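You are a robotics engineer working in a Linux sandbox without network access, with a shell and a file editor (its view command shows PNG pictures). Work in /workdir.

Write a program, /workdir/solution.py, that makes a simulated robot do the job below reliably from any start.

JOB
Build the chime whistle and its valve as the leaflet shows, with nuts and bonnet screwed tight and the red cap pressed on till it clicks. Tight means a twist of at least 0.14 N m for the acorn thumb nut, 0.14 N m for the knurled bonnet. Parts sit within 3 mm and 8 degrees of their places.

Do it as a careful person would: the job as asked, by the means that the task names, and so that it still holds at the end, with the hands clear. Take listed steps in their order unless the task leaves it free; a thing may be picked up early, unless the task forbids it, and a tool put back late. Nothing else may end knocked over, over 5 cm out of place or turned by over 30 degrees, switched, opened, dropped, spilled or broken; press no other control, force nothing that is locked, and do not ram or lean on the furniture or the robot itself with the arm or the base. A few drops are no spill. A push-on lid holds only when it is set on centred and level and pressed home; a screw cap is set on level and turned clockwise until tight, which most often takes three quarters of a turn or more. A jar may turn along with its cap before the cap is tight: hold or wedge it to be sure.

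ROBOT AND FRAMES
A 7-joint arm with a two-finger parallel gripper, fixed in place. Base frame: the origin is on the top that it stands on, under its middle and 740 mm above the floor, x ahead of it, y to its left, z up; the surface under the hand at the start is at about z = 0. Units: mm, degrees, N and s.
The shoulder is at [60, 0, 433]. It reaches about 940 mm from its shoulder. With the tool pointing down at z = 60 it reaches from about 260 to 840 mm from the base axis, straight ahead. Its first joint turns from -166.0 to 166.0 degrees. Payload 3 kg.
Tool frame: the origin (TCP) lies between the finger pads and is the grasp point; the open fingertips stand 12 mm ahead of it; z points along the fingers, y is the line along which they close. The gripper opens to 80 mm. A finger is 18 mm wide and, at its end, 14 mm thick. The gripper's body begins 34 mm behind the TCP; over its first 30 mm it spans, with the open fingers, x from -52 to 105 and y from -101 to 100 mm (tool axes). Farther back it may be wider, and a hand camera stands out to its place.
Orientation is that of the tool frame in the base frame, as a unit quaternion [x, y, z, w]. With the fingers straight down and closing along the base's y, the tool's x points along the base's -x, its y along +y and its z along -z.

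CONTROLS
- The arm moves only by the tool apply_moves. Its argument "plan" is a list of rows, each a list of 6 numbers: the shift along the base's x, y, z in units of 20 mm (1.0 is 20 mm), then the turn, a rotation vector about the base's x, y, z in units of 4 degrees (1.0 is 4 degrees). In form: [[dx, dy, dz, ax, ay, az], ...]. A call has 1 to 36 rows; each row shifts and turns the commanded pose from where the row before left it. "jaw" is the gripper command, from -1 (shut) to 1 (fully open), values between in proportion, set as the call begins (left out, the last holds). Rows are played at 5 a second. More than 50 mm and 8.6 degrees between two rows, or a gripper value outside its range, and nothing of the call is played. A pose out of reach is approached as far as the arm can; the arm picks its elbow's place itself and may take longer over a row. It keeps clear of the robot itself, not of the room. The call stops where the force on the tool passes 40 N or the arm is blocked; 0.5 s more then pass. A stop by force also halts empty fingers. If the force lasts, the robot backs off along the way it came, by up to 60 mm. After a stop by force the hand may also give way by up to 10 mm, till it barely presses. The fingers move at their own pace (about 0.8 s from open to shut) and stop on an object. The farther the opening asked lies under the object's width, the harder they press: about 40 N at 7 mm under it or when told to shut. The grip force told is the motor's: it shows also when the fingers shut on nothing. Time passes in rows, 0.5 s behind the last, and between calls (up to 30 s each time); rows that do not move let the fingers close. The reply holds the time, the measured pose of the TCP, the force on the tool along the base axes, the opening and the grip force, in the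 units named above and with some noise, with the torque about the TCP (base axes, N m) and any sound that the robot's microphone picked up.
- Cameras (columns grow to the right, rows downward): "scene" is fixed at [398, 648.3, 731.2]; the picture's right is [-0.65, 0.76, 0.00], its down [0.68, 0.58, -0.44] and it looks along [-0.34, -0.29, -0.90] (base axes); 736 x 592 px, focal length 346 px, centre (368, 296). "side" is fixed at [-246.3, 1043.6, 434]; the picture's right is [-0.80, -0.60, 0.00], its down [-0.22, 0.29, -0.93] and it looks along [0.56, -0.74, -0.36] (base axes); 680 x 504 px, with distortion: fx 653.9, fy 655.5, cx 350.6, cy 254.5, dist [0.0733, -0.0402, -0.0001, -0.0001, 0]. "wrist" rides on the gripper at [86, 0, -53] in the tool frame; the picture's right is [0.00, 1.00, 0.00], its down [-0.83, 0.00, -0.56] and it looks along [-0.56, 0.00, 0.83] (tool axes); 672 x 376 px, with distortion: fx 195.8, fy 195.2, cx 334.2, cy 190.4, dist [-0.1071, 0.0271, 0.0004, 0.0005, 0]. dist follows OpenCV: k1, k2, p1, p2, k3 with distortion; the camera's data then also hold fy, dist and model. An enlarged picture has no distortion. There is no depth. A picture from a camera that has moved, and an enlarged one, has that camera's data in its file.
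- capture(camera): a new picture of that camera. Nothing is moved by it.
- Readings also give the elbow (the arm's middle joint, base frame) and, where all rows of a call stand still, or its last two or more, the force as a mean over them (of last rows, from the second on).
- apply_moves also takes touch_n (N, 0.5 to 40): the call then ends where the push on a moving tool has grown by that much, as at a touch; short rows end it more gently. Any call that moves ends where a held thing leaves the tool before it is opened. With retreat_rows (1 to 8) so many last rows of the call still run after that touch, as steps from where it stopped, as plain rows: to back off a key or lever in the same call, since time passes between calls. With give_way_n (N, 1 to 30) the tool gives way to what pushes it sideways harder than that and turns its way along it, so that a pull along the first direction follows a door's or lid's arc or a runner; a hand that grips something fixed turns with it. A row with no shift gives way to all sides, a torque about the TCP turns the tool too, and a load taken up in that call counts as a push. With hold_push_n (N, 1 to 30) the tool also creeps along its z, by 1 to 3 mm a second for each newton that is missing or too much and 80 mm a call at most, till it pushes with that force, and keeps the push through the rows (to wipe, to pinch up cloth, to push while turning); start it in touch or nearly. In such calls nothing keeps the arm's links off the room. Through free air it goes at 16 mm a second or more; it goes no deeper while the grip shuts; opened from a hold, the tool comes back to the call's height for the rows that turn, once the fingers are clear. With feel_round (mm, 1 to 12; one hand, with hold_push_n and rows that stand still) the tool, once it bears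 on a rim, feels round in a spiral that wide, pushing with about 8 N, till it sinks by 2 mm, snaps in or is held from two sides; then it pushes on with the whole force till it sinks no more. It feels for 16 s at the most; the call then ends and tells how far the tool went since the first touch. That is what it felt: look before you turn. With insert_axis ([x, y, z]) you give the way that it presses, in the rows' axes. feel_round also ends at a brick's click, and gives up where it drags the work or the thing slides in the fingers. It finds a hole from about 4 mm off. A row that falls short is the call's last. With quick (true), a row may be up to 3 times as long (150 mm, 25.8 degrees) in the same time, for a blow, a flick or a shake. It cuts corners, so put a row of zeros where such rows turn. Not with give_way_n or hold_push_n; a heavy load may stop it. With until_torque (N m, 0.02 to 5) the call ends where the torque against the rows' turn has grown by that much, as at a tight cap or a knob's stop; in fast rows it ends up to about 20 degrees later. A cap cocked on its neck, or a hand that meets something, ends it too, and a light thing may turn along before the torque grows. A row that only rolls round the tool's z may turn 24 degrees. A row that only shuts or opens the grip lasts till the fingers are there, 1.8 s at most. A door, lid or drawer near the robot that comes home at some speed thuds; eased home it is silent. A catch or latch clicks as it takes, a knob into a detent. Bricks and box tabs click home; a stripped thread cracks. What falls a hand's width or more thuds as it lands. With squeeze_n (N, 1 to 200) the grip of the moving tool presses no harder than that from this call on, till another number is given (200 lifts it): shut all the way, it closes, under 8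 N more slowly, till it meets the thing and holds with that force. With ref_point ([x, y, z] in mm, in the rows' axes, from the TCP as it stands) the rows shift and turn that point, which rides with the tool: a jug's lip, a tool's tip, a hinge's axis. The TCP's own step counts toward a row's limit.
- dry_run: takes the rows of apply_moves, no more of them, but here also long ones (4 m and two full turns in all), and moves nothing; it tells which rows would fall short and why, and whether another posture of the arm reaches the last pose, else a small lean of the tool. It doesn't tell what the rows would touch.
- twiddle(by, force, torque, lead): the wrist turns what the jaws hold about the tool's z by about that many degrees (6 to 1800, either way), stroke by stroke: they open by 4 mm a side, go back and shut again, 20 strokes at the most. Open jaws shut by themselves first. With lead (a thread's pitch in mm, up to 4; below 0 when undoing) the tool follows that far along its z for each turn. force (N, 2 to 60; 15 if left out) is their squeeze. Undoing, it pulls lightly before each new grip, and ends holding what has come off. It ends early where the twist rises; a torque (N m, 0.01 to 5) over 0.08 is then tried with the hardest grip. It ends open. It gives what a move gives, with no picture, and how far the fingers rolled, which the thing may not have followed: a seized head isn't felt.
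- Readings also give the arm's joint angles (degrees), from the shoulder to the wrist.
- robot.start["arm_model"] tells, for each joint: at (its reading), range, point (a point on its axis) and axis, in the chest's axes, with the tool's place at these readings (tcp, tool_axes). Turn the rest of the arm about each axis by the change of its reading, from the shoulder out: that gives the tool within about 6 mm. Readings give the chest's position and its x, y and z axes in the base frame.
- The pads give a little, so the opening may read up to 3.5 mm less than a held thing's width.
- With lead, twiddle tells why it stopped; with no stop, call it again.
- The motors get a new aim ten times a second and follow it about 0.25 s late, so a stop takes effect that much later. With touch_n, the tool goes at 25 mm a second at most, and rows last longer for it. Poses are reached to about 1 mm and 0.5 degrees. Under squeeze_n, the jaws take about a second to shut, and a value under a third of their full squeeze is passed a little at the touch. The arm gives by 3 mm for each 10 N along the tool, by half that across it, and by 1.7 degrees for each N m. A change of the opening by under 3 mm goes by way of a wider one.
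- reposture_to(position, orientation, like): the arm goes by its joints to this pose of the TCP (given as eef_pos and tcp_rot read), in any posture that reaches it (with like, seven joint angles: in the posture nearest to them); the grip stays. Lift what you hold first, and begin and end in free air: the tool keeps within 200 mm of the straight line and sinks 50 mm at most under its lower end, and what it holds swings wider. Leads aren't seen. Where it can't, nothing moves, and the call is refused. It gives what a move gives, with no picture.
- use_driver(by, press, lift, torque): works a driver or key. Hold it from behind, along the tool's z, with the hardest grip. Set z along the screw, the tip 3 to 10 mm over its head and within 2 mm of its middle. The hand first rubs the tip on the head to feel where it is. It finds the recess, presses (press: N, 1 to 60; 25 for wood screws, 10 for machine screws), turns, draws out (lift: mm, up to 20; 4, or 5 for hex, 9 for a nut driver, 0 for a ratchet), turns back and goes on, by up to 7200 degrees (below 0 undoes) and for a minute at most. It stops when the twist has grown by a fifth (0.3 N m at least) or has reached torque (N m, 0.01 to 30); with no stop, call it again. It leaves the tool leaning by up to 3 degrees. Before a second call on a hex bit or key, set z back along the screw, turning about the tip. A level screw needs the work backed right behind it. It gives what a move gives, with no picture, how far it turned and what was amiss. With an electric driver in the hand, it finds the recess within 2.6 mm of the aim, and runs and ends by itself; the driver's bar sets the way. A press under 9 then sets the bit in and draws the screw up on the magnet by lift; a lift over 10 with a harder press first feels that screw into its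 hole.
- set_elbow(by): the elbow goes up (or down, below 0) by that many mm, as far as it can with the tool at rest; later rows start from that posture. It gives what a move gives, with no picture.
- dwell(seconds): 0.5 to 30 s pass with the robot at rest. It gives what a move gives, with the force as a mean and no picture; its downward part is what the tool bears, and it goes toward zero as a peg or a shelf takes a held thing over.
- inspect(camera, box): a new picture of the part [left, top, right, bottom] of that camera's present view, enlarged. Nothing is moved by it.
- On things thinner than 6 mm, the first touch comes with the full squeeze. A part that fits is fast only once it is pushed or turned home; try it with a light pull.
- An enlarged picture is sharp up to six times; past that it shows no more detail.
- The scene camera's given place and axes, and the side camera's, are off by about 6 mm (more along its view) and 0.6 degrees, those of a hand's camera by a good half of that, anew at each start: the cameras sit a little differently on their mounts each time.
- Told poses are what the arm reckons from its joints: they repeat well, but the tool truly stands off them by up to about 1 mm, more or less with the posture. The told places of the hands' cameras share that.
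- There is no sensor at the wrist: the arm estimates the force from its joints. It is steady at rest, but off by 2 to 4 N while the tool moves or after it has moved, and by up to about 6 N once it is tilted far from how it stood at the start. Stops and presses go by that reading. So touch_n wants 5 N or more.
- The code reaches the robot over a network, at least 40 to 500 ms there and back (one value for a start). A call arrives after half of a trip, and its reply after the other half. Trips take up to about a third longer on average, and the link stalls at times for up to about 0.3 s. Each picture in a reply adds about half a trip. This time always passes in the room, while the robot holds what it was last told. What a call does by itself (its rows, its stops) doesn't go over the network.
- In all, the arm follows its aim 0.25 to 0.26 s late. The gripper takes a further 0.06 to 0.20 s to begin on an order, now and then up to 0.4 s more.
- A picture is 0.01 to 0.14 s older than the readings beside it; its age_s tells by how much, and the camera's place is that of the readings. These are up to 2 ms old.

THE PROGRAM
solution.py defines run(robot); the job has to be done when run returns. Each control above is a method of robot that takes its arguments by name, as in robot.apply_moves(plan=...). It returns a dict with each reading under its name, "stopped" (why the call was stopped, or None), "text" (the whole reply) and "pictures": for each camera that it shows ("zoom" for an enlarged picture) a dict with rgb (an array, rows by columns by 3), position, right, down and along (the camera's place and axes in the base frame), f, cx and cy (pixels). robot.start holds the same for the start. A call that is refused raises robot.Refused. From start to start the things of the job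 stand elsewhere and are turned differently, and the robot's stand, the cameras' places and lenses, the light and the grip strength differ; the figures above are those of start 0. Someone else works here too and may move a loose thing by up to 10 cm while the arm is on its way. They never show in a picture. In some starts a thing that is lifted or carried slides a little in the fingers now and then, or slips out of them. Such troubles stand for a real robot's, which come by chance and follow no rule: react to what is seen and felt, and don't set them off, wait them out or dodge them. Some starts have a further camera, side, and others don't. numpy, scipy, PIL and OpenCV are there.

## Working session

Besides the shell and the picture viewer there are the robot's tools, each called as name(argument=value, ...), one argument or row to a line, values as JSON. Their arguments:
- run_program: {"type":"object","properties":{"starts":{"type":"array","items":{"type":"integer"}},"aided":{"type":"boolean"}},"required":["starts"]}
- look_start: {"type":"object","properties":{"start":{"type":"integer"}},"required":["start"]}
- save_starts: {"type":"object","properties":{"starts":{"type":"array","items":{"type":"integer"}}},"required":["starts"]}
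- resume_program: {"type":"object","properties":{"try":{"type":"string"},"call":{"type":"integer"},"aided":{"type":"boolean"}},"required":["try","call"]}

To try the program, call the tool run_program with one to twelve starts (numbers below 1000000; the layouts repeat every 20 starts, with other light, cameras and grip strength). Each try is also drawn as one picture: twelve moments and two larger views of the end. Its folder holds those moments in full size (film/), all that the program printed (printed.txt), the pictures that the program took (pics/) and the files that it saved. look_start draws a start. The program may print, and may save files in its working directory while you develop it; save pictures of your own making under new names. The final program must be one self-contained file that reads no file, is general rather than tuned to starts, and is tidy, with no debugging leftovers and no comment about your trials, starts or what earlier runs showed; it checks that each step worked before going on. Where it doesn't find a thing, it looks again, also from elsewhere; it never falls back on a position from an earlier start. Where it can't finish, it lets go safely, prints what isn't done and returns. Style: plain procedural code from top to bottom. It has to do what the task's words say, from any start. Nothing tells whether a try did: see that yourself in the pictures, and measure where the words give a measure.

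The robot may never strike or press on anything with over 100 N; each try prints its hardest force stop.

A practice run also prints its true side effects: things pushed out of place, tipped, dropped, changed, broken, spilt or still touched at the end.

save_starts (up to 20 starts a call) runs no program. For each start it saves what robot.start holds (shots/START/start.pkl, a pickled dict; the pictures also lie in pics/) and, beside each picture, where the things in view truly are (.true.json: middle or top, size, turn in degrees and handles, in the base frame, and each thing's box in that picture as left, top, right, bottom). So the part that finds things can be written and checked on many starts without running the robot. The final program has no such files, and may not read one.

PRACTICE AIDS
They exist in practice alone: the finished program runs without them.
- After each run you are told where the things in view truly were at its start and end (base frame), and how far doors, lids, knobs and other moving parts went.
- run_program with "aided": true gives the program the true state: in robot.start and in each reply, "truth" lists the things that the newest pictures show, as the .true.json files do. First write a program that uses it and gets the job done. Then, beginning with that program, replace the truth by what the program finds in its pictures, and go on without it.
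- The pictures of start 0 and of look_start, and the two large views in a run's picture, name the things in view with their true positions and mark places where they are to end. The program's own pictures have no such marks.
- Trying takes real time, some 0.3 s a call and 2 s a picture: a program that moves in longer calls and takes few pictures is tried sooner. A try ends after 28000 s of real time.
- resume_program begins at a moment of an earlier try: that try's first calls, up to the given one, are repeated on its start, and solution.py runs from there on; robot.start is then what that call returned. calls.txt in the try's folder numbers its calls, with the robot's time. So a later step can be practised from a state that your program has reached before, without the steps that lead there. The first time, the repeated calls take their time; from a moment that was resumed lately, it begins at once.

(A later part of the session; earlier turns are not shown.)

```bash
cd /workdir; cat src/30_camera.py src/32_colour.py src/35_models.py src/45_furniture.py
```

```text
# ---------------------------------------------------------------- pictures

def as_view(picture):
    """A picture with its camera: told_p and told_R as reported, p and R as corrected."""
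    axes = np.array([picture['right'], picture['down'], picture['along']], float)
    u, _, vt = np.linalg.svd(axes)
    place = np.array(picture['position'], float)
    return dict(rgb=np.asarray(picture['rgb']), p=place, R=u @ vt, told_p=place, told_R=u @ vt,
                f=np.array([picture['f'], picture.get('fy', picture['f'])], float),
                c=np.array([picture['cx'], picture['cy']], float) - 0.5, dist=picture.get('dist'))


def correct(view, error):
    """Applies a mounting error (shift in mm, turn in degrees, both in the camera's axes)."""
    view['p'] = view['told_p'] + error[:3] @ view['told_R']
    view['R'] = spin(error[3:]) @ view['told_R']
    return view


def project(view, points):
    """Pixel places of points; those behind the camera come to lie far outside the picture."""
    q = (np.asarray(points, float) - view['p']) @ view['R'].T
    xy = q[..., :2] / np.maximum(q[..., 2:], 1e-3)
    if view['dist'] is not None:
        r2 = np.minimum((xy ** 2).sum(-1, keepdims=True), 4.0)
        xy = xy * (1 + view['dist'][0] * r2 + view['dist'][1] * r2 ** 2)
    return np.clip(xy * view['f'] + view['c'], -2e4, 2e4)


def sight(view, pixels):
    """Unit rays through pixels."""
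    seen = (np.asarray(pixels, float) - view['c']) / view['f']
    xy = seen
    if view['dist'] is not None:
        for _ in range(12):
            r2 = np.minimum((xy ** 2).sum(-1, keepdims=True), 4.0)
            xy = seen / (1 + view['dist'][0] * r2 + view['dist'][1] * r2 ** 2)
    return unit(xy @ view['R'][:2] + view['R'][2])


def at_height(view, pixels, z):
    rays = sight(view, pixels)
    return view['p'] + rays * ((z - view['p'][2]) / np.minimum(rays[..., 2:], -1e-3))


def in_picture(view, pixels, border=0):
    height, width = view['rgb'].shape[:2]
    return np.all((pixels >= border) & (pixels <= [width - 1 - border, height - 1 - border]), -1)


def sample(image, pixels):
    """Interpolated values of an image at pixel places; zero outside it."""
    flat = pixels.reshape(-1, 2).astype(np.float32)
    count = len(flat)
    flat = np.vstack([flat, np.zeros((-count % 512 + 512, 2), np.float32)]).reshape(-1, 512, 2)
    values = cv2.remap(image, flat, None, cv2.INTER_LINEAR)
    return values.reshape((-1,) + image.shape[2:])[:count].reshape(pixels.shape[:-1] + image.shape[2:])


def gradients(view):
    """Colour gradients in which changes of hue count for more than changes of brightness."""
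    if 'gradients' not in view:
        log = np.log(cv2.GaussianBlur(view['rgb'].astype(np.float32), (0, 0), 1.2) + 12)
        tone = np.dstack([0.6 * log.mean(2), 1.5 * (log[..., 0] - log[..., 1]), log[..., 2] - log[..., :2].mean(2)])
        view['gradients'] = [cv2.Sobel(tone, cv2.CV_32F, dx, 1 - dx, scale=0.125) for dx in (1, 0)]
    return view['gradients']


# ---------------------------------------------------------------- fitting models to edges

def outline(shape, foot, axis, eye, step=1.0):
    """Points on the edges of a turned part that can be seen from the eye, and their directions."""
    frame = frame_about(axis, eye - foot + 1e-6)
    far, _, high = (eye - foot) @ frame
    profile, normal = shape['profile'], shape['normal']
    points, tangents = [], []
    for k, (r, h) in enumerate(profile):
        phi = np.linspace(0, 2 * np.pi, max(12, int(2 * np.pi * r / step)), endpoint=False)
        facing = [n[0] * (far * np.cos(phi) - r) + n[1] * (high - h) > 0 for n in (normal[k - 1], normal[k])]
        phi = phi[(facing[0] | facing[1]) if shape['sharp'][k] else (facing[0] != facing[1]) & (r > 0.5)]
        points.append(np.column_stack([r * np.cos(phi), r * np.sin(phi), np.full(len(phi), h)]))
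        tangents.append(np.column_stack([-np.sin(phi), np.cos(phi), 0 * phi]))
        dr, dh = profile[(k + 1) % len(profile)] - profile[k]
        cosine = (r * normal[k, 0] - normal[k, 1] * (high - h)) / (far * normal[k, 0] + 1e-9)
        if dh > 0 and abs(cosine) < 1:
            count = max(1, int(np.hypot(dr, dh) / step))
            share = (np.arange(count)[:, None] + 0.5) / count
            for sine in (np.sqrt(1 - cosine ** 2), -np.sqrt(1 - cosine ** 2)):
                way = np.array([dr * cosine, dr * sine, dh])
                points.append([r * cosine, r * sine, h] + share * way)
                tangents.append(np.tile(unit(way), (count, 1)))
    points, tangents = np.vstack(points), np.vstack(tangents)
    reach = np.arange(0.8, np.hypot(2 * shape['radius'], shape['height']), 0.7)
    path = points[:, None] + unit([far, 0, high] - points)[:, None] * reach[:, None]
    rows = np.clip(np.rint(path[..., 2] * 10 + 1).astype(int), 0, shape['solid'].shape[0] - 1)
    columns = np.minimum(np.rint(np.hypot(path[..., 0], path[..., 1]) * 10).astype(int), shape['solid'].shape[1] - 1)
    clear = ~shape['solid'][rows, columns].any(1)
    return foot + points[clear] @ frame.T, tangents[clear] @ frame.T


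def edge_profiles(view, points, tangents, span):
    """Edge strength across model edges, span mm to either side of each."""
    pixels = project(view, points)
    along = unit(project(view, points + 0.2 * tangents) - pixels)
    across = along[:, ::-1] * [1, -1]
    scale = view['f'][0] / np.median((points - view['p']) @ view['R'][2])
    offsets = np.arange(-int(span * scale) - 3, int(span * scale) + 4, 1.0)
    spots = pixels[:, None] + offsets[:, None] * across[:, None]
    slope = 0
    for slide in (-2, 0, 2):
        gx, gy = (sample(g, spots + slide * along[:, None]) for g in gradients(view))
        slope = slope + gx * across[:, None, :1] + gy * across[:, None, 1:]
    strength = np.linalg.norm(slope, axis=2) / 3 * in_picture(view, spots, 3)
    return pixels, across, offsets, strength, scale


def fit_edges(views, model, start, prior, spans, keep=None):
    """Fits parameters so that the model's edges lie on the pictures' edges.

    model(view, values) gives visible edge points, their directions and a function that projects
    those points for other values. prior holds how far each value may be expected to stray from
    start; spans are the search widths in mm, round by round. Gives the values, the share of the
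    model's edges that found support, and the values' standard errors."""
    values, prior = np.array(start, float), np.array(prior, float)
    support, normal = 0.0, np.diag(prior ** -2)
    for span in spans:
        rows = []
        for view in views:
            points, tangents, reproject = model(view, values)
            use = in_picture(view, project(view, points), 4) & ~behind_hand(view, points)
            if keep is not None:
                use &= keep(view, points)
            if use.sum() < 8:
                continue
            pixels, across, offsets, strength, scale = edge_profiles(view, points[use], tangents[use], 2 * span)
            left, middle, right = strength[:, :-2], strength[:, 1:-1], strength[:, 2:]
            peak = (middle > left) & (middle >= right)
            where = offsets[1:-1] + 0.5 * np.clip((right - left) / np.maximum(2 * middle - left - right, 1e-6), -1, 1)
            worth = peak * middle ** 2 / (middle ** 2 + EDGE_CONTRAST ** 2)
            jacobian = np.stack([((reproject(values + 0.01 * e)[use] - pixels) * across).sum(1) / 0.01
                                 for e in np.eye(len(values))], 1)
            rows.append((jacobian / scale, where / scale, worth, np.full(len(pixels), np.hypot(span, 0.7 / scale))))
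        if not rows:
            return values, 0.0, prior
        change = np.zeros(len(values))
        for _ in range(5):
            normal, pull, found = np.diag(prior ** -2), (start - values) / prior ** 2, []
            for jacobian, where, worth, width in rows:
                vote = worth * np.exp(-0.5 * ((where - (jacobian @ change)[:, None]) / width[:, None]) ** 2)
                found.append(vote.max(1))
                vote = vote / (vote.sum(1, keepdims=True) + 0.3) / (8 * width[:, None] ** 2)
                normal += jacobian.T @ (jacobian * vote.sum(1)[:, None])
                pull += jacobian.T @ (vote * where).sum(1)
            change = np.linalg.solve(normal, pull)
        values = values + change
        support = np.concatenate(found).mean()
    return values, support, np.sqrt(np.diag(np.linalg.inv(normal)))


def behind_hand(view, points):
    """Whether the fingers or the gripper's body hide points in a picture from the wrist."""
    hidden = np.zeros(points.shape[:-1], bool)
    if 'tool' in view:
        p, R, opening = view['tool']
        local, eye = (points - p) @ R, (view['p'] - p) @ R
        for low, high in hand_boxes(opening)[:7]:
            hidden |= crosses_box(local, eye, low - 0.7, high + 0.7)
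    return hidden


def paint(view, image, points, value):
    """Fills the outline of a convex body, or of as much of it as lies before the camera."""
    depth = (points - view['p']) @ view['R'][2] - 8
    a, b = np.nonzero((depth[:, None] > 0) & (depth < 0))
    points = np.vstack([points[depth > 0], points[a] + (points[b] - points[a]) * (depth[a] / (depth[a] - depth[b]))[:, None]])
    if len(points):
        cv2.fillConvexPoly(image, cv2.convexHull(np.rint(project(view, points)).astype(np.int32)), value)


def uncovered(view):
    """A mask of the pixels that do not show the hand."""
    if 'uncovered' not in view:
        view['uncovered'] = np.ones(view['rgb'].shape[:2], np.float32)
        p, R, opening = view['tool']
        for low, high in hand_boxes(opening)[:7]:
            paint(view, view['uncovered'], p + box_edges(low - 1.5, high + 1.5, 10)[0] @ R.T, 0)
    return view['uncovered']


def part_model(shape, pose_of, step=1.0):
    """The edge model of a turned part whose foot and axis are pose_of(values)."""
    def model(view, values):
        foot, axis = pose_of(values)
        points, tangents = outline(shape, foot, axis, view['p'], step)

        def reproject(other):
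            new_foot, new_axis = pose_of(other)
            return project(view, new_foot + (points - foot) + np.cross(np.cross(axis, new_axis), points - foot))
        return points, tangents, reproject
    return model


def best_shift(view, points, tangents, span):
    """The shift across the line of sight, of up to span mm, that lays edges best on the picture."""
    use = in_picture(view, project(view, points), 4) & ~behind_hand(view, points)
    if use.sum() < 8:
        return np.zeros(3)
    points = points[use]
    pixels = project(view, points)
    across = unit(project(view, points + 0.2 * tangents[use]) - pixels)[:, ::-1] * [1, -1]
    scale = view['f'][0] / np.median((points - view['p']) @ view['R'][2])
    steps = np.arange(-span * scale, span * scale + 1, max(1.5, span * scale / 24))
    shifts = np.stack(np.meshgrid(steps, steps), -1).reshape(-1, 2)
    every = max(1, len(pixels) // 200)
    gx, gy = (sample(g, pixels[::every] + shifts[:, None]) for g in gradients(view))
    strength = ((gx * across[::every, :1] + gy * across[::every, 1:]) ** 2).sum(2)
    other = ((gx * across[::every, 1:] - gy * across[::every, :1]) ** 2).sum(2)
    score = (strength / (strength + 3 * other + EDGE_CONTRAST ** 2)).mean(1)
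    return shifts[score.argmax()] / scale @ view['R'][:2]
# ---------------------------------------------------------------- colours

def ramp(values, zero, one):
    return np.clip((values - zero) / (one - zero), 0, 1)


def chroma(rgb):
    """Red and blue against green, and green itself, as logarithms."""
    log = np.log(cv2.GaussianBlur(rgb.astype(np.float32), (0, 0), 0.9) + 6)
    return np.dstack([log[..., 0] - log[..., 1], log[..., 2] - log[..., 1], log[..., 1]])


def table_colour(views):
    """The colour of the green table top, against which all other colours are told."""
    tones = np.vstack([chroma(view['rgb'])[::3, ::3].reshape(-1, 3) for view in views])
    return np.median(tones[(tones[:, 0] + tones[:, 1] < -0.2) & (tones[:, 0] < -0.07)], 0).astype(np.float32)


def colours(cell, view):
    """How much each pixel looks like each material, from 0 to 1."""
    if 'colours' not in view:
        red, blue, light = np.moveaxis(chroma(view['rgb']) - cell['green'], 2, 0)
        yellow = ramp(blue, -0.11, -0.22) * ramp(red, 0.0, 0.08)
        plain = ramp(blue, 0.16, 0.07) * (1 - yellow)
        grey = ramp(blue, 0.07, 0.16) * ramp(red, 0.48, 0.34)
        rust = ramp(red, 0.47, 0.55) * ramp(blue, 0.04, -0.04)
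        view['colours'] = dict(table=plain * ramp(red, 0.22, 0.1), wood=plain * ramp(red, 0.22, 0.32) * (1 - rust), grey=grey,
                               paper=grey * ramp(light, -0.15, 0.1), steel=grey * ramp(light, -1.1, -0.6),
                               brass=np.maximum(yellow, rust), red=ramp(red, 0.55, 0.9) * ramp(blue, -0.2, -0.05))
    return view['colours']
def manifold_edges(cell, eye):
    """The edges of the manifold and of what is built on it that can be seen from the eye, in its own frame."""
    things = FITTINGS + [(SHAPES[part['name']], part['foot']) for part in cell['built']]
    edges = [box_edges(low, high, 4, eye) for low, high in (PLATE, BAR)]
    edges = [(points[points[:, 2] > box[0, 2]], ways[points[:, 2] > box[0, 2]]) for (points, ways), box in zip(edges, (PLATE, BAR))]
    edges += [outline(shape, foot, UP, eye, 1.2) for shape, foot in things]
    points, tangents = (np.vstack(column) for column in zip(*edges))
    owner = np.repeat(np.arange(len(edges)), [len(edge[0]) for edge in edges]) - 2
    hidden = crosses_box(points, eye, BAR[0] + 0.5, BAR[1] - 0.5)
    for k, (shape, foot) in enumerate(things):
        hidden |= (owner != k) & behind_part(shape, foot, UP, points, eye)
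    return points[~hidden], tangents[~hidden]


def fit_manifold(cell, views, pose, prior, spans, keep=None):
    """Fits the manifold's x, y, yaw and z and the six figures of the camera's mounting error."""
    def model(view, values):
        correct(view, values[4:])
        points, tangents = manifold_edges(cell, relative(values, view['p']) - values[3] * UP)

        def reproject(other):
            return project(correct(dict(view), other[4:]), placed(other, points) + other[3] * UP)
        return placed(values, points) + values[3] * UP, tangents @ turn(2, values[2]).T, reproject
    return fit_edges(views, model, np.concatenate([pose[:3], [0], cell['error']]), prior, spans, keep)


def fit_part(views, part, prior, spans, frame=None, keep=None):
    """Fits a part's middle (three figures, along frame) and the turn of its axis about frame's axes."""
    shape, centre = SHAPES[part['name']], middle(part)
    frame = np.eye(3) if frame is None else frame

    def pose_of(values):
        axis = spin(frame @ values[3:]) @ part['axis']
        return centre + frame @ values[:3] - axis * shape['height'] / 2, axis
    values, support, _ = fit_edges(views, part_model(shape, pose_of), np.zeros(6), prior, spans, keep)
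    foot, axis = pose_of(values)
    return dict(part, foot=foot, axis=axis), support
# ---------------------------------------------------------------- finding the big things

def disc(size):
    return cv2.getStructuringElement(cv2.MORPH_ELLIPSE, (size, size))


def from_above(cell, views, colour, z):
    """A map of one material at height z, put together from several pictures."""
    points = np.dstack([MAP, np.full(MAP.shape[:2], float(z))])
    total, weights = 0.4e-4, 1e-4
    for view in views:
        pixels = project(view, points)
        weight = (sample(uncovered(view), pixels) > 0.99) * (600 / np.linalg.norm(points - view['p'], axis=2)) ** 6
        total, weights = total + weight * sample(colours(cell, view)[colour], pixels), weights + weight
    return (total / weights).astype(np.float32)


def best_place(patches, yaws, allowed):
    """The pose (x, y, yaw) at which rectangular patches, each with its own map, add up to most."""
    count = int(max(np.hypot(*np.abs(box).max(0)) for _, box in patches) / MAP_STEP) + 1
    offsets = MAP_STEP * np.dstack(np.meshgrid(*[np.arange(-count, count + 1)] * 2))
    crop = tuple(slice(max(0, index.min() - count), index.max() + count) for index in np.nonzero(allowed))
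    best = (-np.inf, None)
    for yaw in yaws:
        local, kernels = offsets @ turn(2, yaw)[:2, :2], {}
        for layer, (low, high) in patches:
            inside = np.all((local > low) & (local < high), 2).astype(np.float32)
            kernels[id(layer)] = layer, kernels.get(id(layer), (0, 0))[1] + inside / (inside.sum() * len(patches))
        score = allowed[crop] * sum(cv2.filter2D(layer[crop], -1, kernel, borderType=cv2.BORDER_CONSTANT) for layer, kernel in kernels.values())
        if score.max() > best[0]:
            best = score.max(), np.append(MAP[crop].reshape(-1, 2)[score.argmax()], yaw)
    return best


def strips(half_x, half_y, inner, outer):
    """Four strips along the sides of a rectangle, from inner to outer mm outside it."""
    return [np.array(box) * side for side in (1, -1) for box in (
        [(half_x + inner, -half_y), (half_x + outer, half_y)][::side], [(-half_x, half_y + inner), (half_x, half_y + outer)][::side])]


def near(place, reach):
    return np.linalg.norm(MAP - place[:2], axis=2) < reach


def fit_leaflet(views, pose, spans):
    points, tangents = (column @ turn(1, LEAFLET_LEAN).T for column in box_edges(*LEAFLET, 8))

    def model(view, values):
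        return placed(values, points), tangents @ turn(2, values[2]).T, lambda other: project(view, placed(other, points))
    return fit_edges(views, model, pose, [10, 10, 3], spans)[0]


def fit_board(views, pose, prior, spans):
    """Fits a board to its upper edges and, in enlarged pictures, to its lower ones too."""
    def model(view, values):
        points, tangents = box_edges(*BOARD, 5, relative(values, view['p']))
        use = points[:, 2] > (-1 if view['dist'] is None else 9)
        return placed(values, points[use]), tangents[use] @ turn(2, values[2]).T, lambda other: project(view, placed(other, points[use]))
    values, support, _ = fit_edges(views, model, pose, prior, spans)
    return values if support > 0.5 else pose


def find_manifold(cell, views, allowed, least):
    """The manifold's place, with its two ends not yet told apart; None if it is not in the pictures."""
    ground = from_above(cell, views, 'table', 0) + from_above(cell, views, 'wood', 10)
    plate, bar = from_above(cell, views, 'grey', PLATE[1, 2]), from_above(cell, views, 'brass', BAR[1, 2])
    patches = [(plate, box) for box in strips(*PLATE[1, :2], -20, -3)[1::2]] + [(bar, np.array([(-85, -11), (85, 11)]))] * 2
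    score, pose = best_place(patches + [(ground, box) for box in strips(*PLATE[1, :2], 6, 22)], np.arange(0, 180, 5), allowed)
    return pose if score > least else None


def find_furniture(cell, views):
    """Finds the leaflet on its easel, the wall behind it and the two boards."""
    table, wood, paper = (from_above(cell, views, *layer) for layer in (('table', 0), ('wood', BOARD[1, 2]), ('paper', 0)))
    ground, half = table + wood, LEAFLET[1, 1]
    patches = [(paper, np.array([(2, y), (22, y + half / 2)])) for y in np.arange(-2, 2) * half / 2]
    patches += [(ground, np.array([(-22, -half), (-3, half)]))] * 3
    patches += [(ground, np.array([(-5, y), (10, y + 25)])) for y in (-half - 35, half + 10)]
    away = heading(cell['manifold'] - SHOULDER)
    facing = [best_place(patches, [yaw], near(placed([*cell['manifold'][:2], yaw], [230, 0, 0]), 210)) for yaw in away + np.arange(-90, 91, 3)]
    score, pose = max(facing, key=lambda found: found[0])
    cell['leaflet'] = fit_leaflet(views, pose, [20, 14, 10, 7, 5, 3, 2]) if score > 0.6 else None
    patches = [(table, np.array([(-25, -520), (0, 520)])), (1 - ground, np.array([(0, -520), (25, 520)]))]
    behind = placed(pose, [WALL, 0, 0])
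    cell['wall'] = best_place(patches, pose[2] + np.arange(-12, 13), near(behind, 130))[1]
    top = cv2.morphologyEx((ground > 0.3).astype(np.uint8), cv2.MORPH_CLOSE, disc(25)) & near(cell['manifold'], 900)
    level = np.dstack([MAP, np.zeros(MAP.shape[:2])])
    sheet = relative(pose, level)
    top &= (relative(cell['wall'], level)[..., 0] < 0) & ((sheet[..., 0] < 10) | (np.abs(sheet[..., 1]) > half))
    cell['table'], cell['boards'] = (top & (box_distance(MAP, *STAND[:, :2]) > -40)).astype(np.float32), []
    allowed = near(cell['manifold'], 600)
    for _ in range(2):
        patches = [(wood, box) for box in strips(*BOARD[1, :2], -30, -2)] + [(table, box) for box in strips(*BOARD[1, :2], 2, 16)]
        score, pose = best_place(patches, np.arange(0, 180, 4), allowed)
        if score > 0.55:
            cell['boards'].append(pose)
            allowed &= ~near(pose, 220)
```

```bash
cd /workdir; cat dev/real.py dev/mock.py dev/rp.py dev/mm.sh dev/ed.py
```

```text
"""traced, recorded runs; Replay plays a record back"""
import sys,os;sys.path.insert(0,'/workdir/dev')
from dv import *
def pack(r):
    r=dict(r)
    if 'pictures' in r: r['pictures']={k:dict(v,rgb=cv2.imencode('.png',np.asarray(v['rgb']))[1]) for k,v in r['pictures'].items() if k in('wrist','zoom')}
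    return r
def unpack(r):
    if 'pictures' in r: r=dict(r,pictures={k:dict(v,rgb=cv2.imdecode(v['rgb'],1)) for k,v in r['pictures'].items()})
    return r
class Rec:
    def __init__(s,robot,n=0):
        s.robot=robot;s.start=robot.start;s.Refused=robot.Refused;s.n=n;s.t=0;s.f=open('rec.pkl','wb');pickle.dump(('start',{},pack(robot.start)),s.f)
    def __getattr__(s,control):
        def call(**a):
            try: r=getattr(s.robot,control)(**a)
            except s.Refused as e: pickle.dump((control,a,str(e)),s.f);s.log('REFUSED',control,e);raise
            s.n+=1;s.t=r.get('time',s.t);pickle.dump((control,a,pack(r) if control in('capture','inspect') else {k:v for k,v in r.items() if k!='pictures'}),s.f);s.f.flush()
            b={k:(round(v,2) if k=='jaw' else v if k!='plan' else f'{len(v)}x{(np.sum(v,0)*[20,20,20,4,4,4]).round(1)}') for k,v in a.items() if k not in('orientation','position','like','camera')}
            s.log(s.n,control[:7],*[f'{k}={v}' for k,v in b.items()],'->',*[f'{k[:3]}={r[k]}' for k in('time','eef_pos','force','wrist_torque','opening','joint angles') if k in r])
            rest=r.get('text','').split('chest axes')[-1].split('\n')[1:] if 'eef_pos' in r else []
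            if rest: s.log('    TEXT',' | '.join(rest)[:300])
            return r
        return call
    def log(s,*a):
        with open('trace.txt','a') as f: print(*a,file=f)
    def say(s,*a): print(f'[{s.n} {s.t:.0f}s]',*a);s.log('##',*a)
class Replay:
    class Refused(Exception): pass
    class End(BaseException): pass
    def __init__(s,run,upto=10**9):
        s.f=open(glob.glob(f'/workdir/runs/{run}*/rec.pkl')[0] if '/' not in run else run,'rb');s.start=unpack(pickle.load(s.f)[2]);s.n=0;s.upto=upto;s.t=0;s.truth=s.start.get('truth')
    def __getattr__(s,control):
        def call(**a):
            if s.n>=s.upto: raise Replay.End
            try: c,b,r=pickle.load(s.f)
            except EOFError: raise Replay.End
            if c!=control: print('DIVERGED',s.n,c,control);raise Replay.End
            if isinstance(r,str): raise s.Refused(r)
            s.n+=1;s.t=r.get('time',s.t);s.truth=r.get('truth',s.truth);return unpack(r)
        return call
    def log(s,*a): pass
    def say(s,*a): print(f'[{s.n} {s.t:.0f}s]',*a)
def records(run):
    f=open(glob.glob(f'/workdir/runs/{run}*/rec.pkl')[0],'rb');out=[]
    while True:
        try: c,a,r=pickle.load(f)
        except EOFError: return out
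        if not isinstance(r,str): out.append((c,a,r))
def snapshot(cell,tag): pickle.dump({k:v for k,v in cell.items() if k not in('robot',)},open(f'state_{tag}.pkl','wb'))
def play(robot,ks=None,budget=1e9,tries=20):
    """core.run on a subset of the steps, with snapshots"""
    co=core.carry_out;t0=time.time();n=[0]
    def pr(*a):
        if ': done' in a[0]: robot.log('##',*a);n[0]=0;return
        robot.say(*a);n[0]+=1
        if n[0]==tries: raise Trouble('dev: too many tries')
    core.print=pr
    def carry(cell,step):
        k=[s['title'] for s in STEPS].index(step['title'])
        if ks is not None and k not in ks: return
        if time.time()-t0>budget: raise Trouble('dev: out of time')
        if isinstance(robot,Rec): snapshot(cell,f'{k}_{robot.n}')
        co(cell,step)
    core.carry_out=carry
    try: core.run(robot)
    except Replay.End: pass
    finally: core.carry_out=co
    robot.say('end, real',round(time.time()-t0),'cpu',round(time.process_time()))
"""crude kinematic stand-in for the simulator: python3 dev/mock.py layout [seed] [trouble]"""
import sys,os;sys.path.insert(0,'/workdir/dev')
from dv import *
COL=dict(brass=(190,150,50),copper=(190,120,70),steel=(150,150,160),red=(170,45,50))
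class Mock:
    class Refused(Exception): pass
    def __init__(s,lay,seed=0,trouble=0,lying=0):
        s.rng=rng=np.random.default_rng(seed);s.trouble=trouble;s.t=0;s.pics=0;s.calls=0
        st=shot(lay);T=truth(lay);m=[t for t in T if t['name']=='manifold'][0]
        s.w=w=dict(manifold=np.array([*m['centre'][:2],m['yaw']],float),loose=[],built=[],held=None,boards=[],wall=None,leaflet=None)
        w.update(pickle.load(open('/workdir/dev/furn.pkl','rb'))[lay])
        for t in T:
            n='cap' if t['name']=='red cap' else t['name']
            if n in SHAPES: w['loose'].append(s.rest(n,t['centre'].astype(float),t['tilt']>5 or rng.random()<lying))
        for n in SHAPES:
            while sum(p['name']==n for p in w['loose'])<(3 if n=='nut' else 1): w['loose'].append(s.rest(n,s.free(),False,inv=(n=='cap' and lay==11)))
        s.q=np.array(st['joint angles']);s.p=np.array(st['eef_pos']);s.R=Rotation.from_quat(st['tcp_rot']).as_matrix();s.o=80.;s.force=0
        v=as_view(st['pictures']['wrist']);s.lens=v;s.mount=((v['told_p']-s.p)@s.R,v['told_R']@s.R);s.start=st;s.turned={};s.on=None;s.sound=''
    def free(s,c=None,r=250):
        room=room_of(s.w)
        while True:
            x=np.append((placed(s.w['manifold'],[0,0,0]) if c is None else c)[:2]+s.rng.uniform(-r,r,2),30);r+=.5
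            if 300<np.hypot(*x[:2])<800 and block_distance(room,x[None]+20*UP)[0]>38 and cdist(x[None,:2],room[1][:,:2]).min()>45 and all(abs(box_distance(relative(b,x)[:2],*BOARD[:,:2]))>35 for b in s.w['boards']): return x
    def rest(s,n,c,lying,inv=False):
        return resting(n,c,-UP if inv else pointing(s.rng.uniform(0,360),SHAPES[n]['rest']) if lying else UP,ground_under(s.w,c))
    def world(s):
        w=s.w;P=list(w['loose'])+[dict(p,foot=placed(w['manifold'],p['foot'])) for p in w['built']]
        if w['held']: P.append(dict(w['held'],foot=s.p+s.R@w['held']['foot'],axis=s.R@w['held']['axis']))
        return P
    def render(s,v,size):
        w=s.w;im=np.zeros((*size,3),'u1');im[:]=(110,140,110);v['rgb']=im
        def box(pose,b,c,R=np.eye(3)):
            paint(v,im,placed(pose,box_edges(*b,20)[0]@R.T),[int(x*.75) for x in c]);t=b.copy();t[0,2]=t[1,2]
            if R[2,2]==1: paint(v,im,placed(pose,box_edges(*t,20)[0]),c)
        paint(v,im,placed(w['wall'],box_edges(np.array([0,-1500,0.]),np.array([0,1500,1500.]),60)[0]),(120,120,125))
        for b in w['boards']: box(b,BOARD,(205,175,140))
        box(w['leaflet'],LEAFLET,(255,255,255),turn(1,LEAFLET_LEAN));box([0,0,0],STAND,(50,50,55))
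        box(w['manifold'],PLATE,(70,68,80));box(w['manifold'],BAR,COL['brass'])
        th=[(sh,placed(w['manifold'],f),UP) for sh,f in FITTINGS]+[(SHAPES[p['name']],p['foot'],p['axis']) for p in s.world()]
        def key(t):
            top=t[1]+t[2]*t[0]['height'];return -round(np.linalg.norm((t[1]-v['p'])[:2])/4)*1000+(t[1][2] if 'kind' in t[0] else 0)
        for sh,f,a in sorted(th,key=key):
            if not in_picture(v,project(v,f+a*sh['height']/2),-900): continue
            c=COL[sh['colour']]
            for k,ring in enumerate(sh['rings']): paint(v,im,f+ring@frame_about(a).T,c)
            hi=f+a*sh['height'];r=sh['profile'][sh['profile'][:,1]==sh['height'],0]
            if np.dot(v['p']-hi,a)>0:
                for rr,g in ((r.max(),1.25),(r.min(),.6)): paint(v,im,hi+np.column_stack([rr*CIRCLE,np.zeros(20)])@frame_about(a).T,[min(255,int(x*g)) for x in c])
            for u in project(v,outline(sh,f,a,v['p'],.3)[0]): cv2.circle(im,(int(u[0]),int(u[1])),0,[int(x*.6) for x in c],-1)
            if sh.get('kind') in('chamber','spindle','bell') and abs(relative(w['manifold'],f)[1])<.1:
                for sh2,f2 in FITTINGS[:3]:
                    if abs(relative(w['manifold'],f)[0]-f2[0])<1: paint(v,im,placed(w['manifold'],np.maximum(f2+sh2['rings'][0],[-999,-999,hi[2]])),COL['steel'])
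        return im
    def picture(s,box):
        s.pics+=1;L=s.lens;v=dict(p=s.p+s.R@s.mount[0],R=s.mount[1]@s.R.T,f=L['f'],c=L['c'],dist=L['dist']);size=L['rgb'].shape[:2]
        if box is not None:
            rays=sight(v,np.array([box[:2],box[2:],[box[0],box[3]],[box[2],box[1]]],float))@v['R'].T;e=rays[:,:2]/rays[:,2:];lo,hi=e.min(0),e.max(0)
            f=min(np.array([672,378])/(hi-lo));size=(378,672);v.update(f=np.array([f,f]),c=np.array([335.5,188.5])-f*(lo+hi)/2,dist=None)
        im=s.render(v,size)
        if os.environ.get('PICS'): cv2.imwrite(f'/tmp/m{s.pics:03d}.jpg',im[...,::-1])
        return dict(rgb=im,position=v['p'],right=v['R'][0],down=v['R'][1],along=v['R'][2],f=v['f'][0],fy=v['f'][1],cx=v['c'][0]+.5,cy=v['c'][1]+.5,dist=v['dist'])
    def capture(s,camera): return dict(pictures=dict(wrist=s.picture(None)))
    def inspect(s,camera,box): return dict(pictures=dict(zoom=s.picture(box)))
    def reply(s,stop=None):
        s.calls+=1;t,s.sound=s.sound,''
        return {'stopped':stop,'text':t,'time':s.t,'eef_pos':s.p.round(1).tolist(),'tcp_rot':Rotation.from_matrix(s.R).as_quat().tolist(),'opening':s.o,'grasp_force':s.force,'joint angles':s.q.tolist(),'force':[0,0,0],'wrist_torque':[0,0,0]}
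    def mishap(s):
        w=s.w
        if w['held'] and s.rng.random()<s.trouble*.05:
            h=w['held'];w['held']=None;s.o=0;k=SHAPES[h['name']]['kind']
            w['loose'].append(s.rest(h['name'],s.free(s.p,80),s.rng.random()<.8,inv=k in('cap','chamber') and s.rng.random()<.4));print('   [drop]',h['name'],w['loose'][-1]['foot'],w['loose'][-1]['axis'])
        elif w['held'] and s.rng.random()<s.trouble*.05: w['held']['foot']=w['held']['foot']-2.5*w['held']['axis'];print('   [slide]')
    def reposture_to(s,position,orientation,like):
        s.t+=.9+np.abs(np.array(like)-s.q).max()/45;s.q=np.array(like);s.p=np.array(position);s.R=Rotation.from_quat(orientation).as_matrix();s.mishap()
        w=s.w
        if not w['held'] and w['loose'] and s.p[2]<200 and s.rng.random()<s.trouble*.05:
            k=np.argmin([np.linalg.norm(p['foot']-s.p) for p in w['loose']]);p=w['loose'].pop(k);x=s.free(p['foot'],70);w['loose'].append(resting(p['name'],x,p['axis'],ground_under(w,x)));print('   [moved]',p['name'])
        if w['held'] and s.rng.random()<s.trouble*.01: w['manifold']=w['manifold']+[-30*np.cos(np.radians(w['leaflet'][2])),-30*np.sin(np.radians(w['leaflet'][2])),8];print('   [manifold moved]')
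        return s.reply()
    def seat(s,h):
        foot=relative(s.w['manifold'],s.p+s.R@h['foot'])
        for st in STEPS:
            if st['name']==h['name'] and np.linalg.norm((foot-st['over'])[:2])<4 and foot[2]<st['entry']+.1: return st,foot
        return None,foot
    def jaw(s,o):
        w=s.w;s.t+=.25+abs(o-s.o)/100
        if w['held'] and o>s.o:
            h,w['held']=w['held'],None;st,foot=s.seat(h);a=s.R@h['axis']
            if st:
                print('   [seat]',st['title'],(foot-st['over'])[:2],round(foot[2]-st['home'],1),round(angle_between(a,UP),1),'lean',round(lean_of(h)),'turned',s.turned.get(st['title']))
                w['built'].append(dict(name=h['name'],step=st['title'],axis=UP,foot=st['over']*[1,1,0]+UP*st['home']))
            else:
                c=s.p+s.R@middle(h);t=angle_between(a,UP);w['loose'].append(resting(h['name'],c,UP if t<20 else -UP if t>125 else pointing(heading(a),SHAPES[h['name']]['rest']),ground_under(w,c)));print('   [down]',h['name'],c,round(t))
        if o<s.o and not w['held']:
            for p in s.world():
                P=(surface(p)-s.p)@s.R;P=P[(abs(P[:,0])<9)&(P[:,2]>-14)&(P[:,2]<12)]
                if len(P) and abs(P[:,1]).max()<s.o/2+.3:
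                    wd=min((g[1] for g in SHAPES[p['name']]['grips']),key=lambda g:abs(g-np.ptp(P[:,1])))
                    if o>wd: continue
                    s.o=wd-.5;s.force=25
                    if 'step' in p: s.on=[b for b in w['built'] if b['step']==p['step']][0]
                    else:
                        w['loose']=[x for x in w['loose'] if x is not p];w['held']=dict(name=p['name'],foot=(p['foot']-s.p)@s.R,axis=p['axis']@s.R);h=w['held'];c=h['foot']-h['axis']*np.dot(h['foot'],h['axis']);a=unit(h['axis']*[1,0,1]);h['foot']=c*[1,0,1]+a*np.dot(h['foot'],h['axis']);h['axis']=a
                    return
        if not w['held']: s.o=o;s.force=25*(o==0);s.on=None
    def ik(s):
        q=s.q.copy()
        for it in range(40):
            P,F=forward(q+np.vstack([np.zeros(7),.01*np.eye(7)]));P,F=P[:,-1],F[:,-1]
            e=np.append(s.p-P[0],5*spin_of(s.R@F[0].T))
            if np.abs(e).max()<.3 and it>1: s.q=q;return True
            J=np.column_stack([P[1:]-P[0],5*spin_of(F[1:]@F[0].T)]).T/.01
            free=np.ones(7)
            for _ in range(2):
                K=J*free;G=K.T@np.linalg.inv(K@K.T+.05*np.eye(6));dq=G@e+(np.eye(7)-G@K)@(free*np.eye(7)[2]*-np.clip(q[2],-1,1)*(it<2))
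                free=free*((q+dq>LIMITS[:,0]-2)&(q+dq<LIMITS[:,1]+2))
            q=np.clip(q+dq*min(1,10/np.abs(dq).max()),LIMITS[:,0]-2,LIMITS[:,1]+2)
        return False
    def apply_moves(s,plan,jaw=None,touch_n=None,until_torque=None,squeeze_n=None,quick=False):
        plan=np.array(plan);assert 1<=len(plan)<=36,len(plan);w=s.w;s.t+=.75
        if jaw is not None: assert -1<=jaw<=1;s.jaw((jaw+1)*40)
        if s.p[2]>130: s.mishap()
        for r in plan:
            d,a=r[:3]*20,r[3:]*4;roll=np.linalg.norm(d)<1.5 and np.linalg.norm(np.cross(a,s.R[:,2]))<.5
            assert np.linalg.norm(d)<=50*(1+2*quick) and np.linalg.norm(a)<=(24.01 if roll else 8.6*(1+2*quick)),r
            n=int(np.linalg.norm(d)/.5)+1 if touch_n else 1;s.t+=max(.2,np.linalg.norm(d)/25 if touch_n else 0)
            for _ in range(n):
                s.p=s.p+d/n;s.R=spin(a/n)@s.R
                if w['held']:
                    st,foot=s.seat(w['held'])
                    if st and a[2]: s.turned[st['title']]=s.turned.get(st['title'],0)-a[2]/n
                    if st and touch_n and d[2]<0 and (np.linalg.norm((foot-st['over'])[:2])>1.2 and foot[2]>st['entry']-1 or foot[2]<st['home']-.5): return s.reply('touch')
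                elif touch_n and s.o==0 and s.p[2]<125: s.sound='A click.';return s.reply('touch')
            if not s.ik(): print('   [REACH]',s.p,s.q);s.p=s.p-d;s.R=spin(-a)@s.R;return s.reply('out of reach')
            c=hand_clearance(room_of(dict(w,built=[b for b in w['built'] if b is not s.on and b['name']!='cap']),pegs=False),s.p,s.R,s.o+1.5) if s.p[2]<190 else 9
            if c<-1.2: print('   [HIT]',round(c,1),s.p,s.o)
            if s.on:
                k=s.on['step'];s.turned[k]=s.turned.get(k,0)-a[2];st=[x for x in STEPS if x['title']==k][0];need=(st['home']-st['tight'])*360
                s.on['foot'][2]=max(st['tight'],st['home']-s.turned[k]/360)
                if s.turned[k]>need and until_torque and a[2]<0: return s.reply('torque')
        return s.reply()
if __name__=='__main__':
    a=[float(x) for x in sys.argv[1:]]+[0,0,0];m=Mock(int(a[0]),int(a[1]),a[2],a[3]);t=time.time()
    def pr(*x): print(f'{m.t:5.0f}s cpu{time.process_time():4.0f} p{m.pics}',*x,flush=True)
    tr=core.travel
    def travel_(cell,p,R,posture,**k):
        try: return tr(cell,p,R,posture,**k)
        except NoWay:
            room=room_of(cell);print('   [noway]',cell['p'].round(),cell['joints'].round(),p.round(),posture.round(),[(raised(cell,room,cell['p'],cell['R'],cell['joints'],h) is not None,raised(cell,room,p,R,posture,h) is not None) for h in (110,180,250,330)]);raise
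    core.travel=travel_
    core.print=pr;core.run(m)
    print('END',a[:4],len(m.w['built']),'sim',round(m.t),'cpu',round(time.process_time()),'pics',m.pics,'calls',m.calls,{k[-9:]:round(v) for k,v in m.turned.items() if v>90})
"""replay with vision diagnostics: python3 dev/rp.py run steps"""
import sys,os;sys.path.insert(0,'/workdir/dev')
from real import *
def hook(name,fmt):
    f=getattr(core,name)
    def g(*a,**k):
        r=f(*a,**k);s=fmt(r,*a)
        if s is not None: print(f'  {RB.n} {name}',s)
        return r
    setattr(core,name,g)
def near_truth(c):
    T=[t for t in RB.truth or [] if 'manifold' not in t['name']];t=min(T,key=lambda t:np.linalg.norm(np.array(t['centre'])-c),default=None)
    return t and ((c-t['centre']).round(1),t['tilt'])
if __name__=='__main__':
    RB=Replay(sys.argv[1])
    hook('confirm',lambda r,cell,p:(p['name'],r and (round(r['merit'],2),round(r['seen'],2),round(angle_between(r['axis'],UP),1),near_truth(middle(r)),(middle(r)-middle(p)).round(1))).__repr__().replace('np.float64','').replace('np.float32','').replace('array',''))
    hook('check_hold',lambda r,cell:f"slid {r:.1f} sup {cell['held']['look']['support']:.2f} lean {lean_of(cell['held']):.0f}")
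    hook('find_tip',lambda r,cell,sh,foot,*a:f"{(r[0]-placed(cell['manifold'],foot))[:2]} sup {r[1]:.2f}")
    hook('refit_manifold',lambda r,cell,*a:f"{r[0]-cell['manifold']} sup {r[1]:.2f}")
    fp=core.fit_part;L=[]
    def fit_part_(*a,**k): r=fp(*a,**k);L.append(r);return r
    core.fit_part=fit_part_
    hook('seated',lambda r,cell,st,h:f"{r} {st['title']} "+str([(round(float(p['foot'][2]-h),1),round(float(s),2)) for p,s in L[-3:]]))
    play(RB,eval(sys.argv[2]) if len(sys.argv)>2 else None,1e9,6)
# mm.sh timeout "args" "args" ...
T=$1; shift; cd /workdir
printf '%s\n' "$@" | xargs -P2 -I{} sh -c "OMP_NUM_THREADS=1 OPENBLAS_NUM_THREADS=1 timeout $T python3 dev/mock.py {} > '/tmp/o_{}.txt' 2>&1"
for a in "$@"; do echo "== $a"; grep -v ': done' "/tmp/o_$a.txt" | awk '!/\[seat\]/ || /lean -?[1-9]/' | cut -c1-210 | uniq | head -${N:-14}; tail -1 "/tmp/o_$a.txt" | cut -c1-200; done
def sub(f,a,b,n=1):
    f='/workdir/src/'+f if not f.startswith('/') else f
    t=open(f).read();assert a in t,(f,a);open(f,'w').write(t.replace(a,b) if n==0 else t.replace(a,b,n))
def func(f,name,new):
    """replace top-level function"""
    import re
    f='/workdir/src/'+f;t=open(f).read()
    m=re.search(r'^def '+name+r'\(.*?(?=^\S|\Z)',t,re.S|re.M);assert m,name
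    rest=t[m.end():]
    open(f,'w').write(t[:m.start()]+(new.strip('\n')+'\n' if new else '')+('\n\n' if rest and new else '')+rest)
```

```bash
cd /workdir; grep -c REFUSED runs/020*/trace.txt; grep -B2 -A1 REFUSED runs/020_start20/trace.txt | cut -c1-330 | head -50; cat dev/dv.py | head -40
```

```text
runs/020_start12/trace.txt:3
runs/020_start20/trace.txt:9
runs/020_start21/trace.txt:0
runs/020_start31/trace.txt:6
177 apply_m plan=3x[ 0.  0. 65.  0.  0.  0.] -> tim=300.5 eef=[210.6, 36.3, 91.1] for=[-1.3, 1.0, -1.4] wri=[0.05, -0.15, 0.38] ope=18.9 joi=[13.2, 27.2, -17.6, 163.1, -121.0, -4.7, -77.6]
178 apply_m plan=4x[ -0.3   0.  105.3   0.    0.    0. ] -> tim=302.3 eef=[210.2, 36.3, 195.8] for=[-1.3, 0.6, -1.2] wri=[0.08, 0.1, 0.0] ope=18.9 joi=[76.1, 15.7, -71.2, 162.7, -151.9, -27.1, -37.5]
REFUSED reposture_to it found no way there; nothing moved
## nut on the small bell: the arm cannot go there (it found no way there; nothing moved)
REFUSED reposture_to it found no way there; nothing moved
## nut on the small bell: the arm cannot go there (it found no way there; nothing moved)
REFUSED reposture_to it found no way there; nothing moved
## nut on the small bell: the arm cannot go there (it found no way there; nothing moved)
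REFUSED reposture_to it found no way there; nothing moved
## nut on the small bell: the arm cannot go there (it found no way there; nothing moved)
REFUSED reposture_to it found no way there; nothing moved
## nut on the small bell: the arm cannot go there (it found no way there; nothing moved)
REFUSED reposture_to it found no way there; nothing moved
## nut on the small bell: the arm cannot go there (it found no way there; nothing moved)
--
179 apply_m plan=2x[-0.4  0.  19.7 -0.2  0.  -0.2] -> tim=305.8 eef=[210.1, 36.7, 215.8] for=[-1.0, -0.1, -1.6] wri=[0.13, -0.01, -0.03] ope=18.9 joi=[91.3, 13.3, -84.9, 162.6, -157.6, -30.3, -30.4]
180 apply_m plan=3x[-0.1  0.4  5.   0.   0.   0. ] -> tim=306.6 eef=[209.7, 36.4, 217.6] for=[-2.1, 0.2, -1.9] wri=[0.06, -0.14, 0.08] ope=18.9 joi=[92.8, 13.1, -86.3, 162.5, -158.2, -30.6, -29.8]
REFUSED reposture_to it found no way there; nothing moved
## While standing clear: the arm cannot go there (it found no way there; nothing moved)
--
182 apply_m plan=3x[0. 0. 5. 0. 0. 0.] -> tim=308.7 eef=[209.7, 36.4, 217.5] for=[-2.3, 0.4, -2.1] wri=[0.05, -0.15, 0.09] ope=18.9 joi=[92.7, 13.1, -86.2, 162.5, -158.2, -30.6, -29.8]
183 repostu -> tim=311.4 eef=[166.2, 262.6, 151.3] for=[-0.9, -1.8, -0.3] wri=[0.28, -0.14, -0.13] ope=18.9 joi=[73.2, 16.6, -29.3, 163.1, -91.5, -18.6, -37.7]
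REFUSED reposture_to it found no way there; nothing moved
## While standing clear: the arm cannot go there (it found no way there; nothing moved)
184 apply_m plan=3x[ 0.4 -0.3 20.1  0.   0.2 -0.2] -> tim=312.9 eef=[166.7, 262.8, 171.1] for=[0.5, 0.2, -1.1] wri=[0.26, 0.4, 0.17] ope=18.9 joi=[80.3, 14.4, -35.4, 158.8, -110.7, -20.1, -16.5]
185 apply_m plan=5x[ 0.5  0.2 48.9  0.   0.   0. ] -> tim=314.5 eef=[167.3, 262.4, 220.1] for=[-0.3, -0.4, -1.0] wri=[0.37, -0.06, 0.29] ope=18.9 joi=[98.9, 7.2, -49.4, 152.9, -139.9, -25.0, 18.2]
REFUSED reposture_to it found no way there; nothing moved
## While standing clear: the arm cannot go there (it found no way there; nothing moved)
import sys,pickle,json,time,glob; sys.path.insert(0,'/workdir'); sys.path.insert(0,'/workdir/dev')
from core import *
import core
from rect import hcat,vcat
from base import load,shot
np.set_printoptions(precision=2,suppress=True,linewidth=170)
def rs(i,s=.7): return cv2.resize(i,None,fx=s,fy=s,interpolation=cv2.INTER_AREA)
def dots(im,v,P,col=(0,255,255),r=1):
    for u in project(v,P): cv2.circle(im,(int(u[0]*8),int(u[1]*8)),r*6,col,-1,cv2.LINE_AA,3)
    return im
def txt(im,t,y=14,col=(255,255,0),x=3): cv2.putText(im,str(t),(int(x),int(y)),0,.45,col,1,cv2.LINE_AA);return im
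def grid(ims,n,out=None): return vcat([hcat(ims[i:i+n]) for i in range(0,len(ims),n)],out)
def bright(im,g=.75): return np.clip((im/255.)**g*255,0,255).astype('u1')
def truth(s):
    d={}
    for c in ('scene','wrist','side'):
        try:
            for t in json.load(open(f'/workdir/shots/{s}/pics/000_{c}.true.json'))['things']: d[(t['name'],tuple(t['centre']))]=t
        except FileNotFoundError: pass
    out=[]
    for t in d.values():
        n=t['name'].replace('whistle ','').replace('steam ','').replace('valve ','').replace('acorn thumb ','').replace('knurled ','')
        out.append(dict(t,name=n,centre=np.array(t['centre'])))
    return out
```

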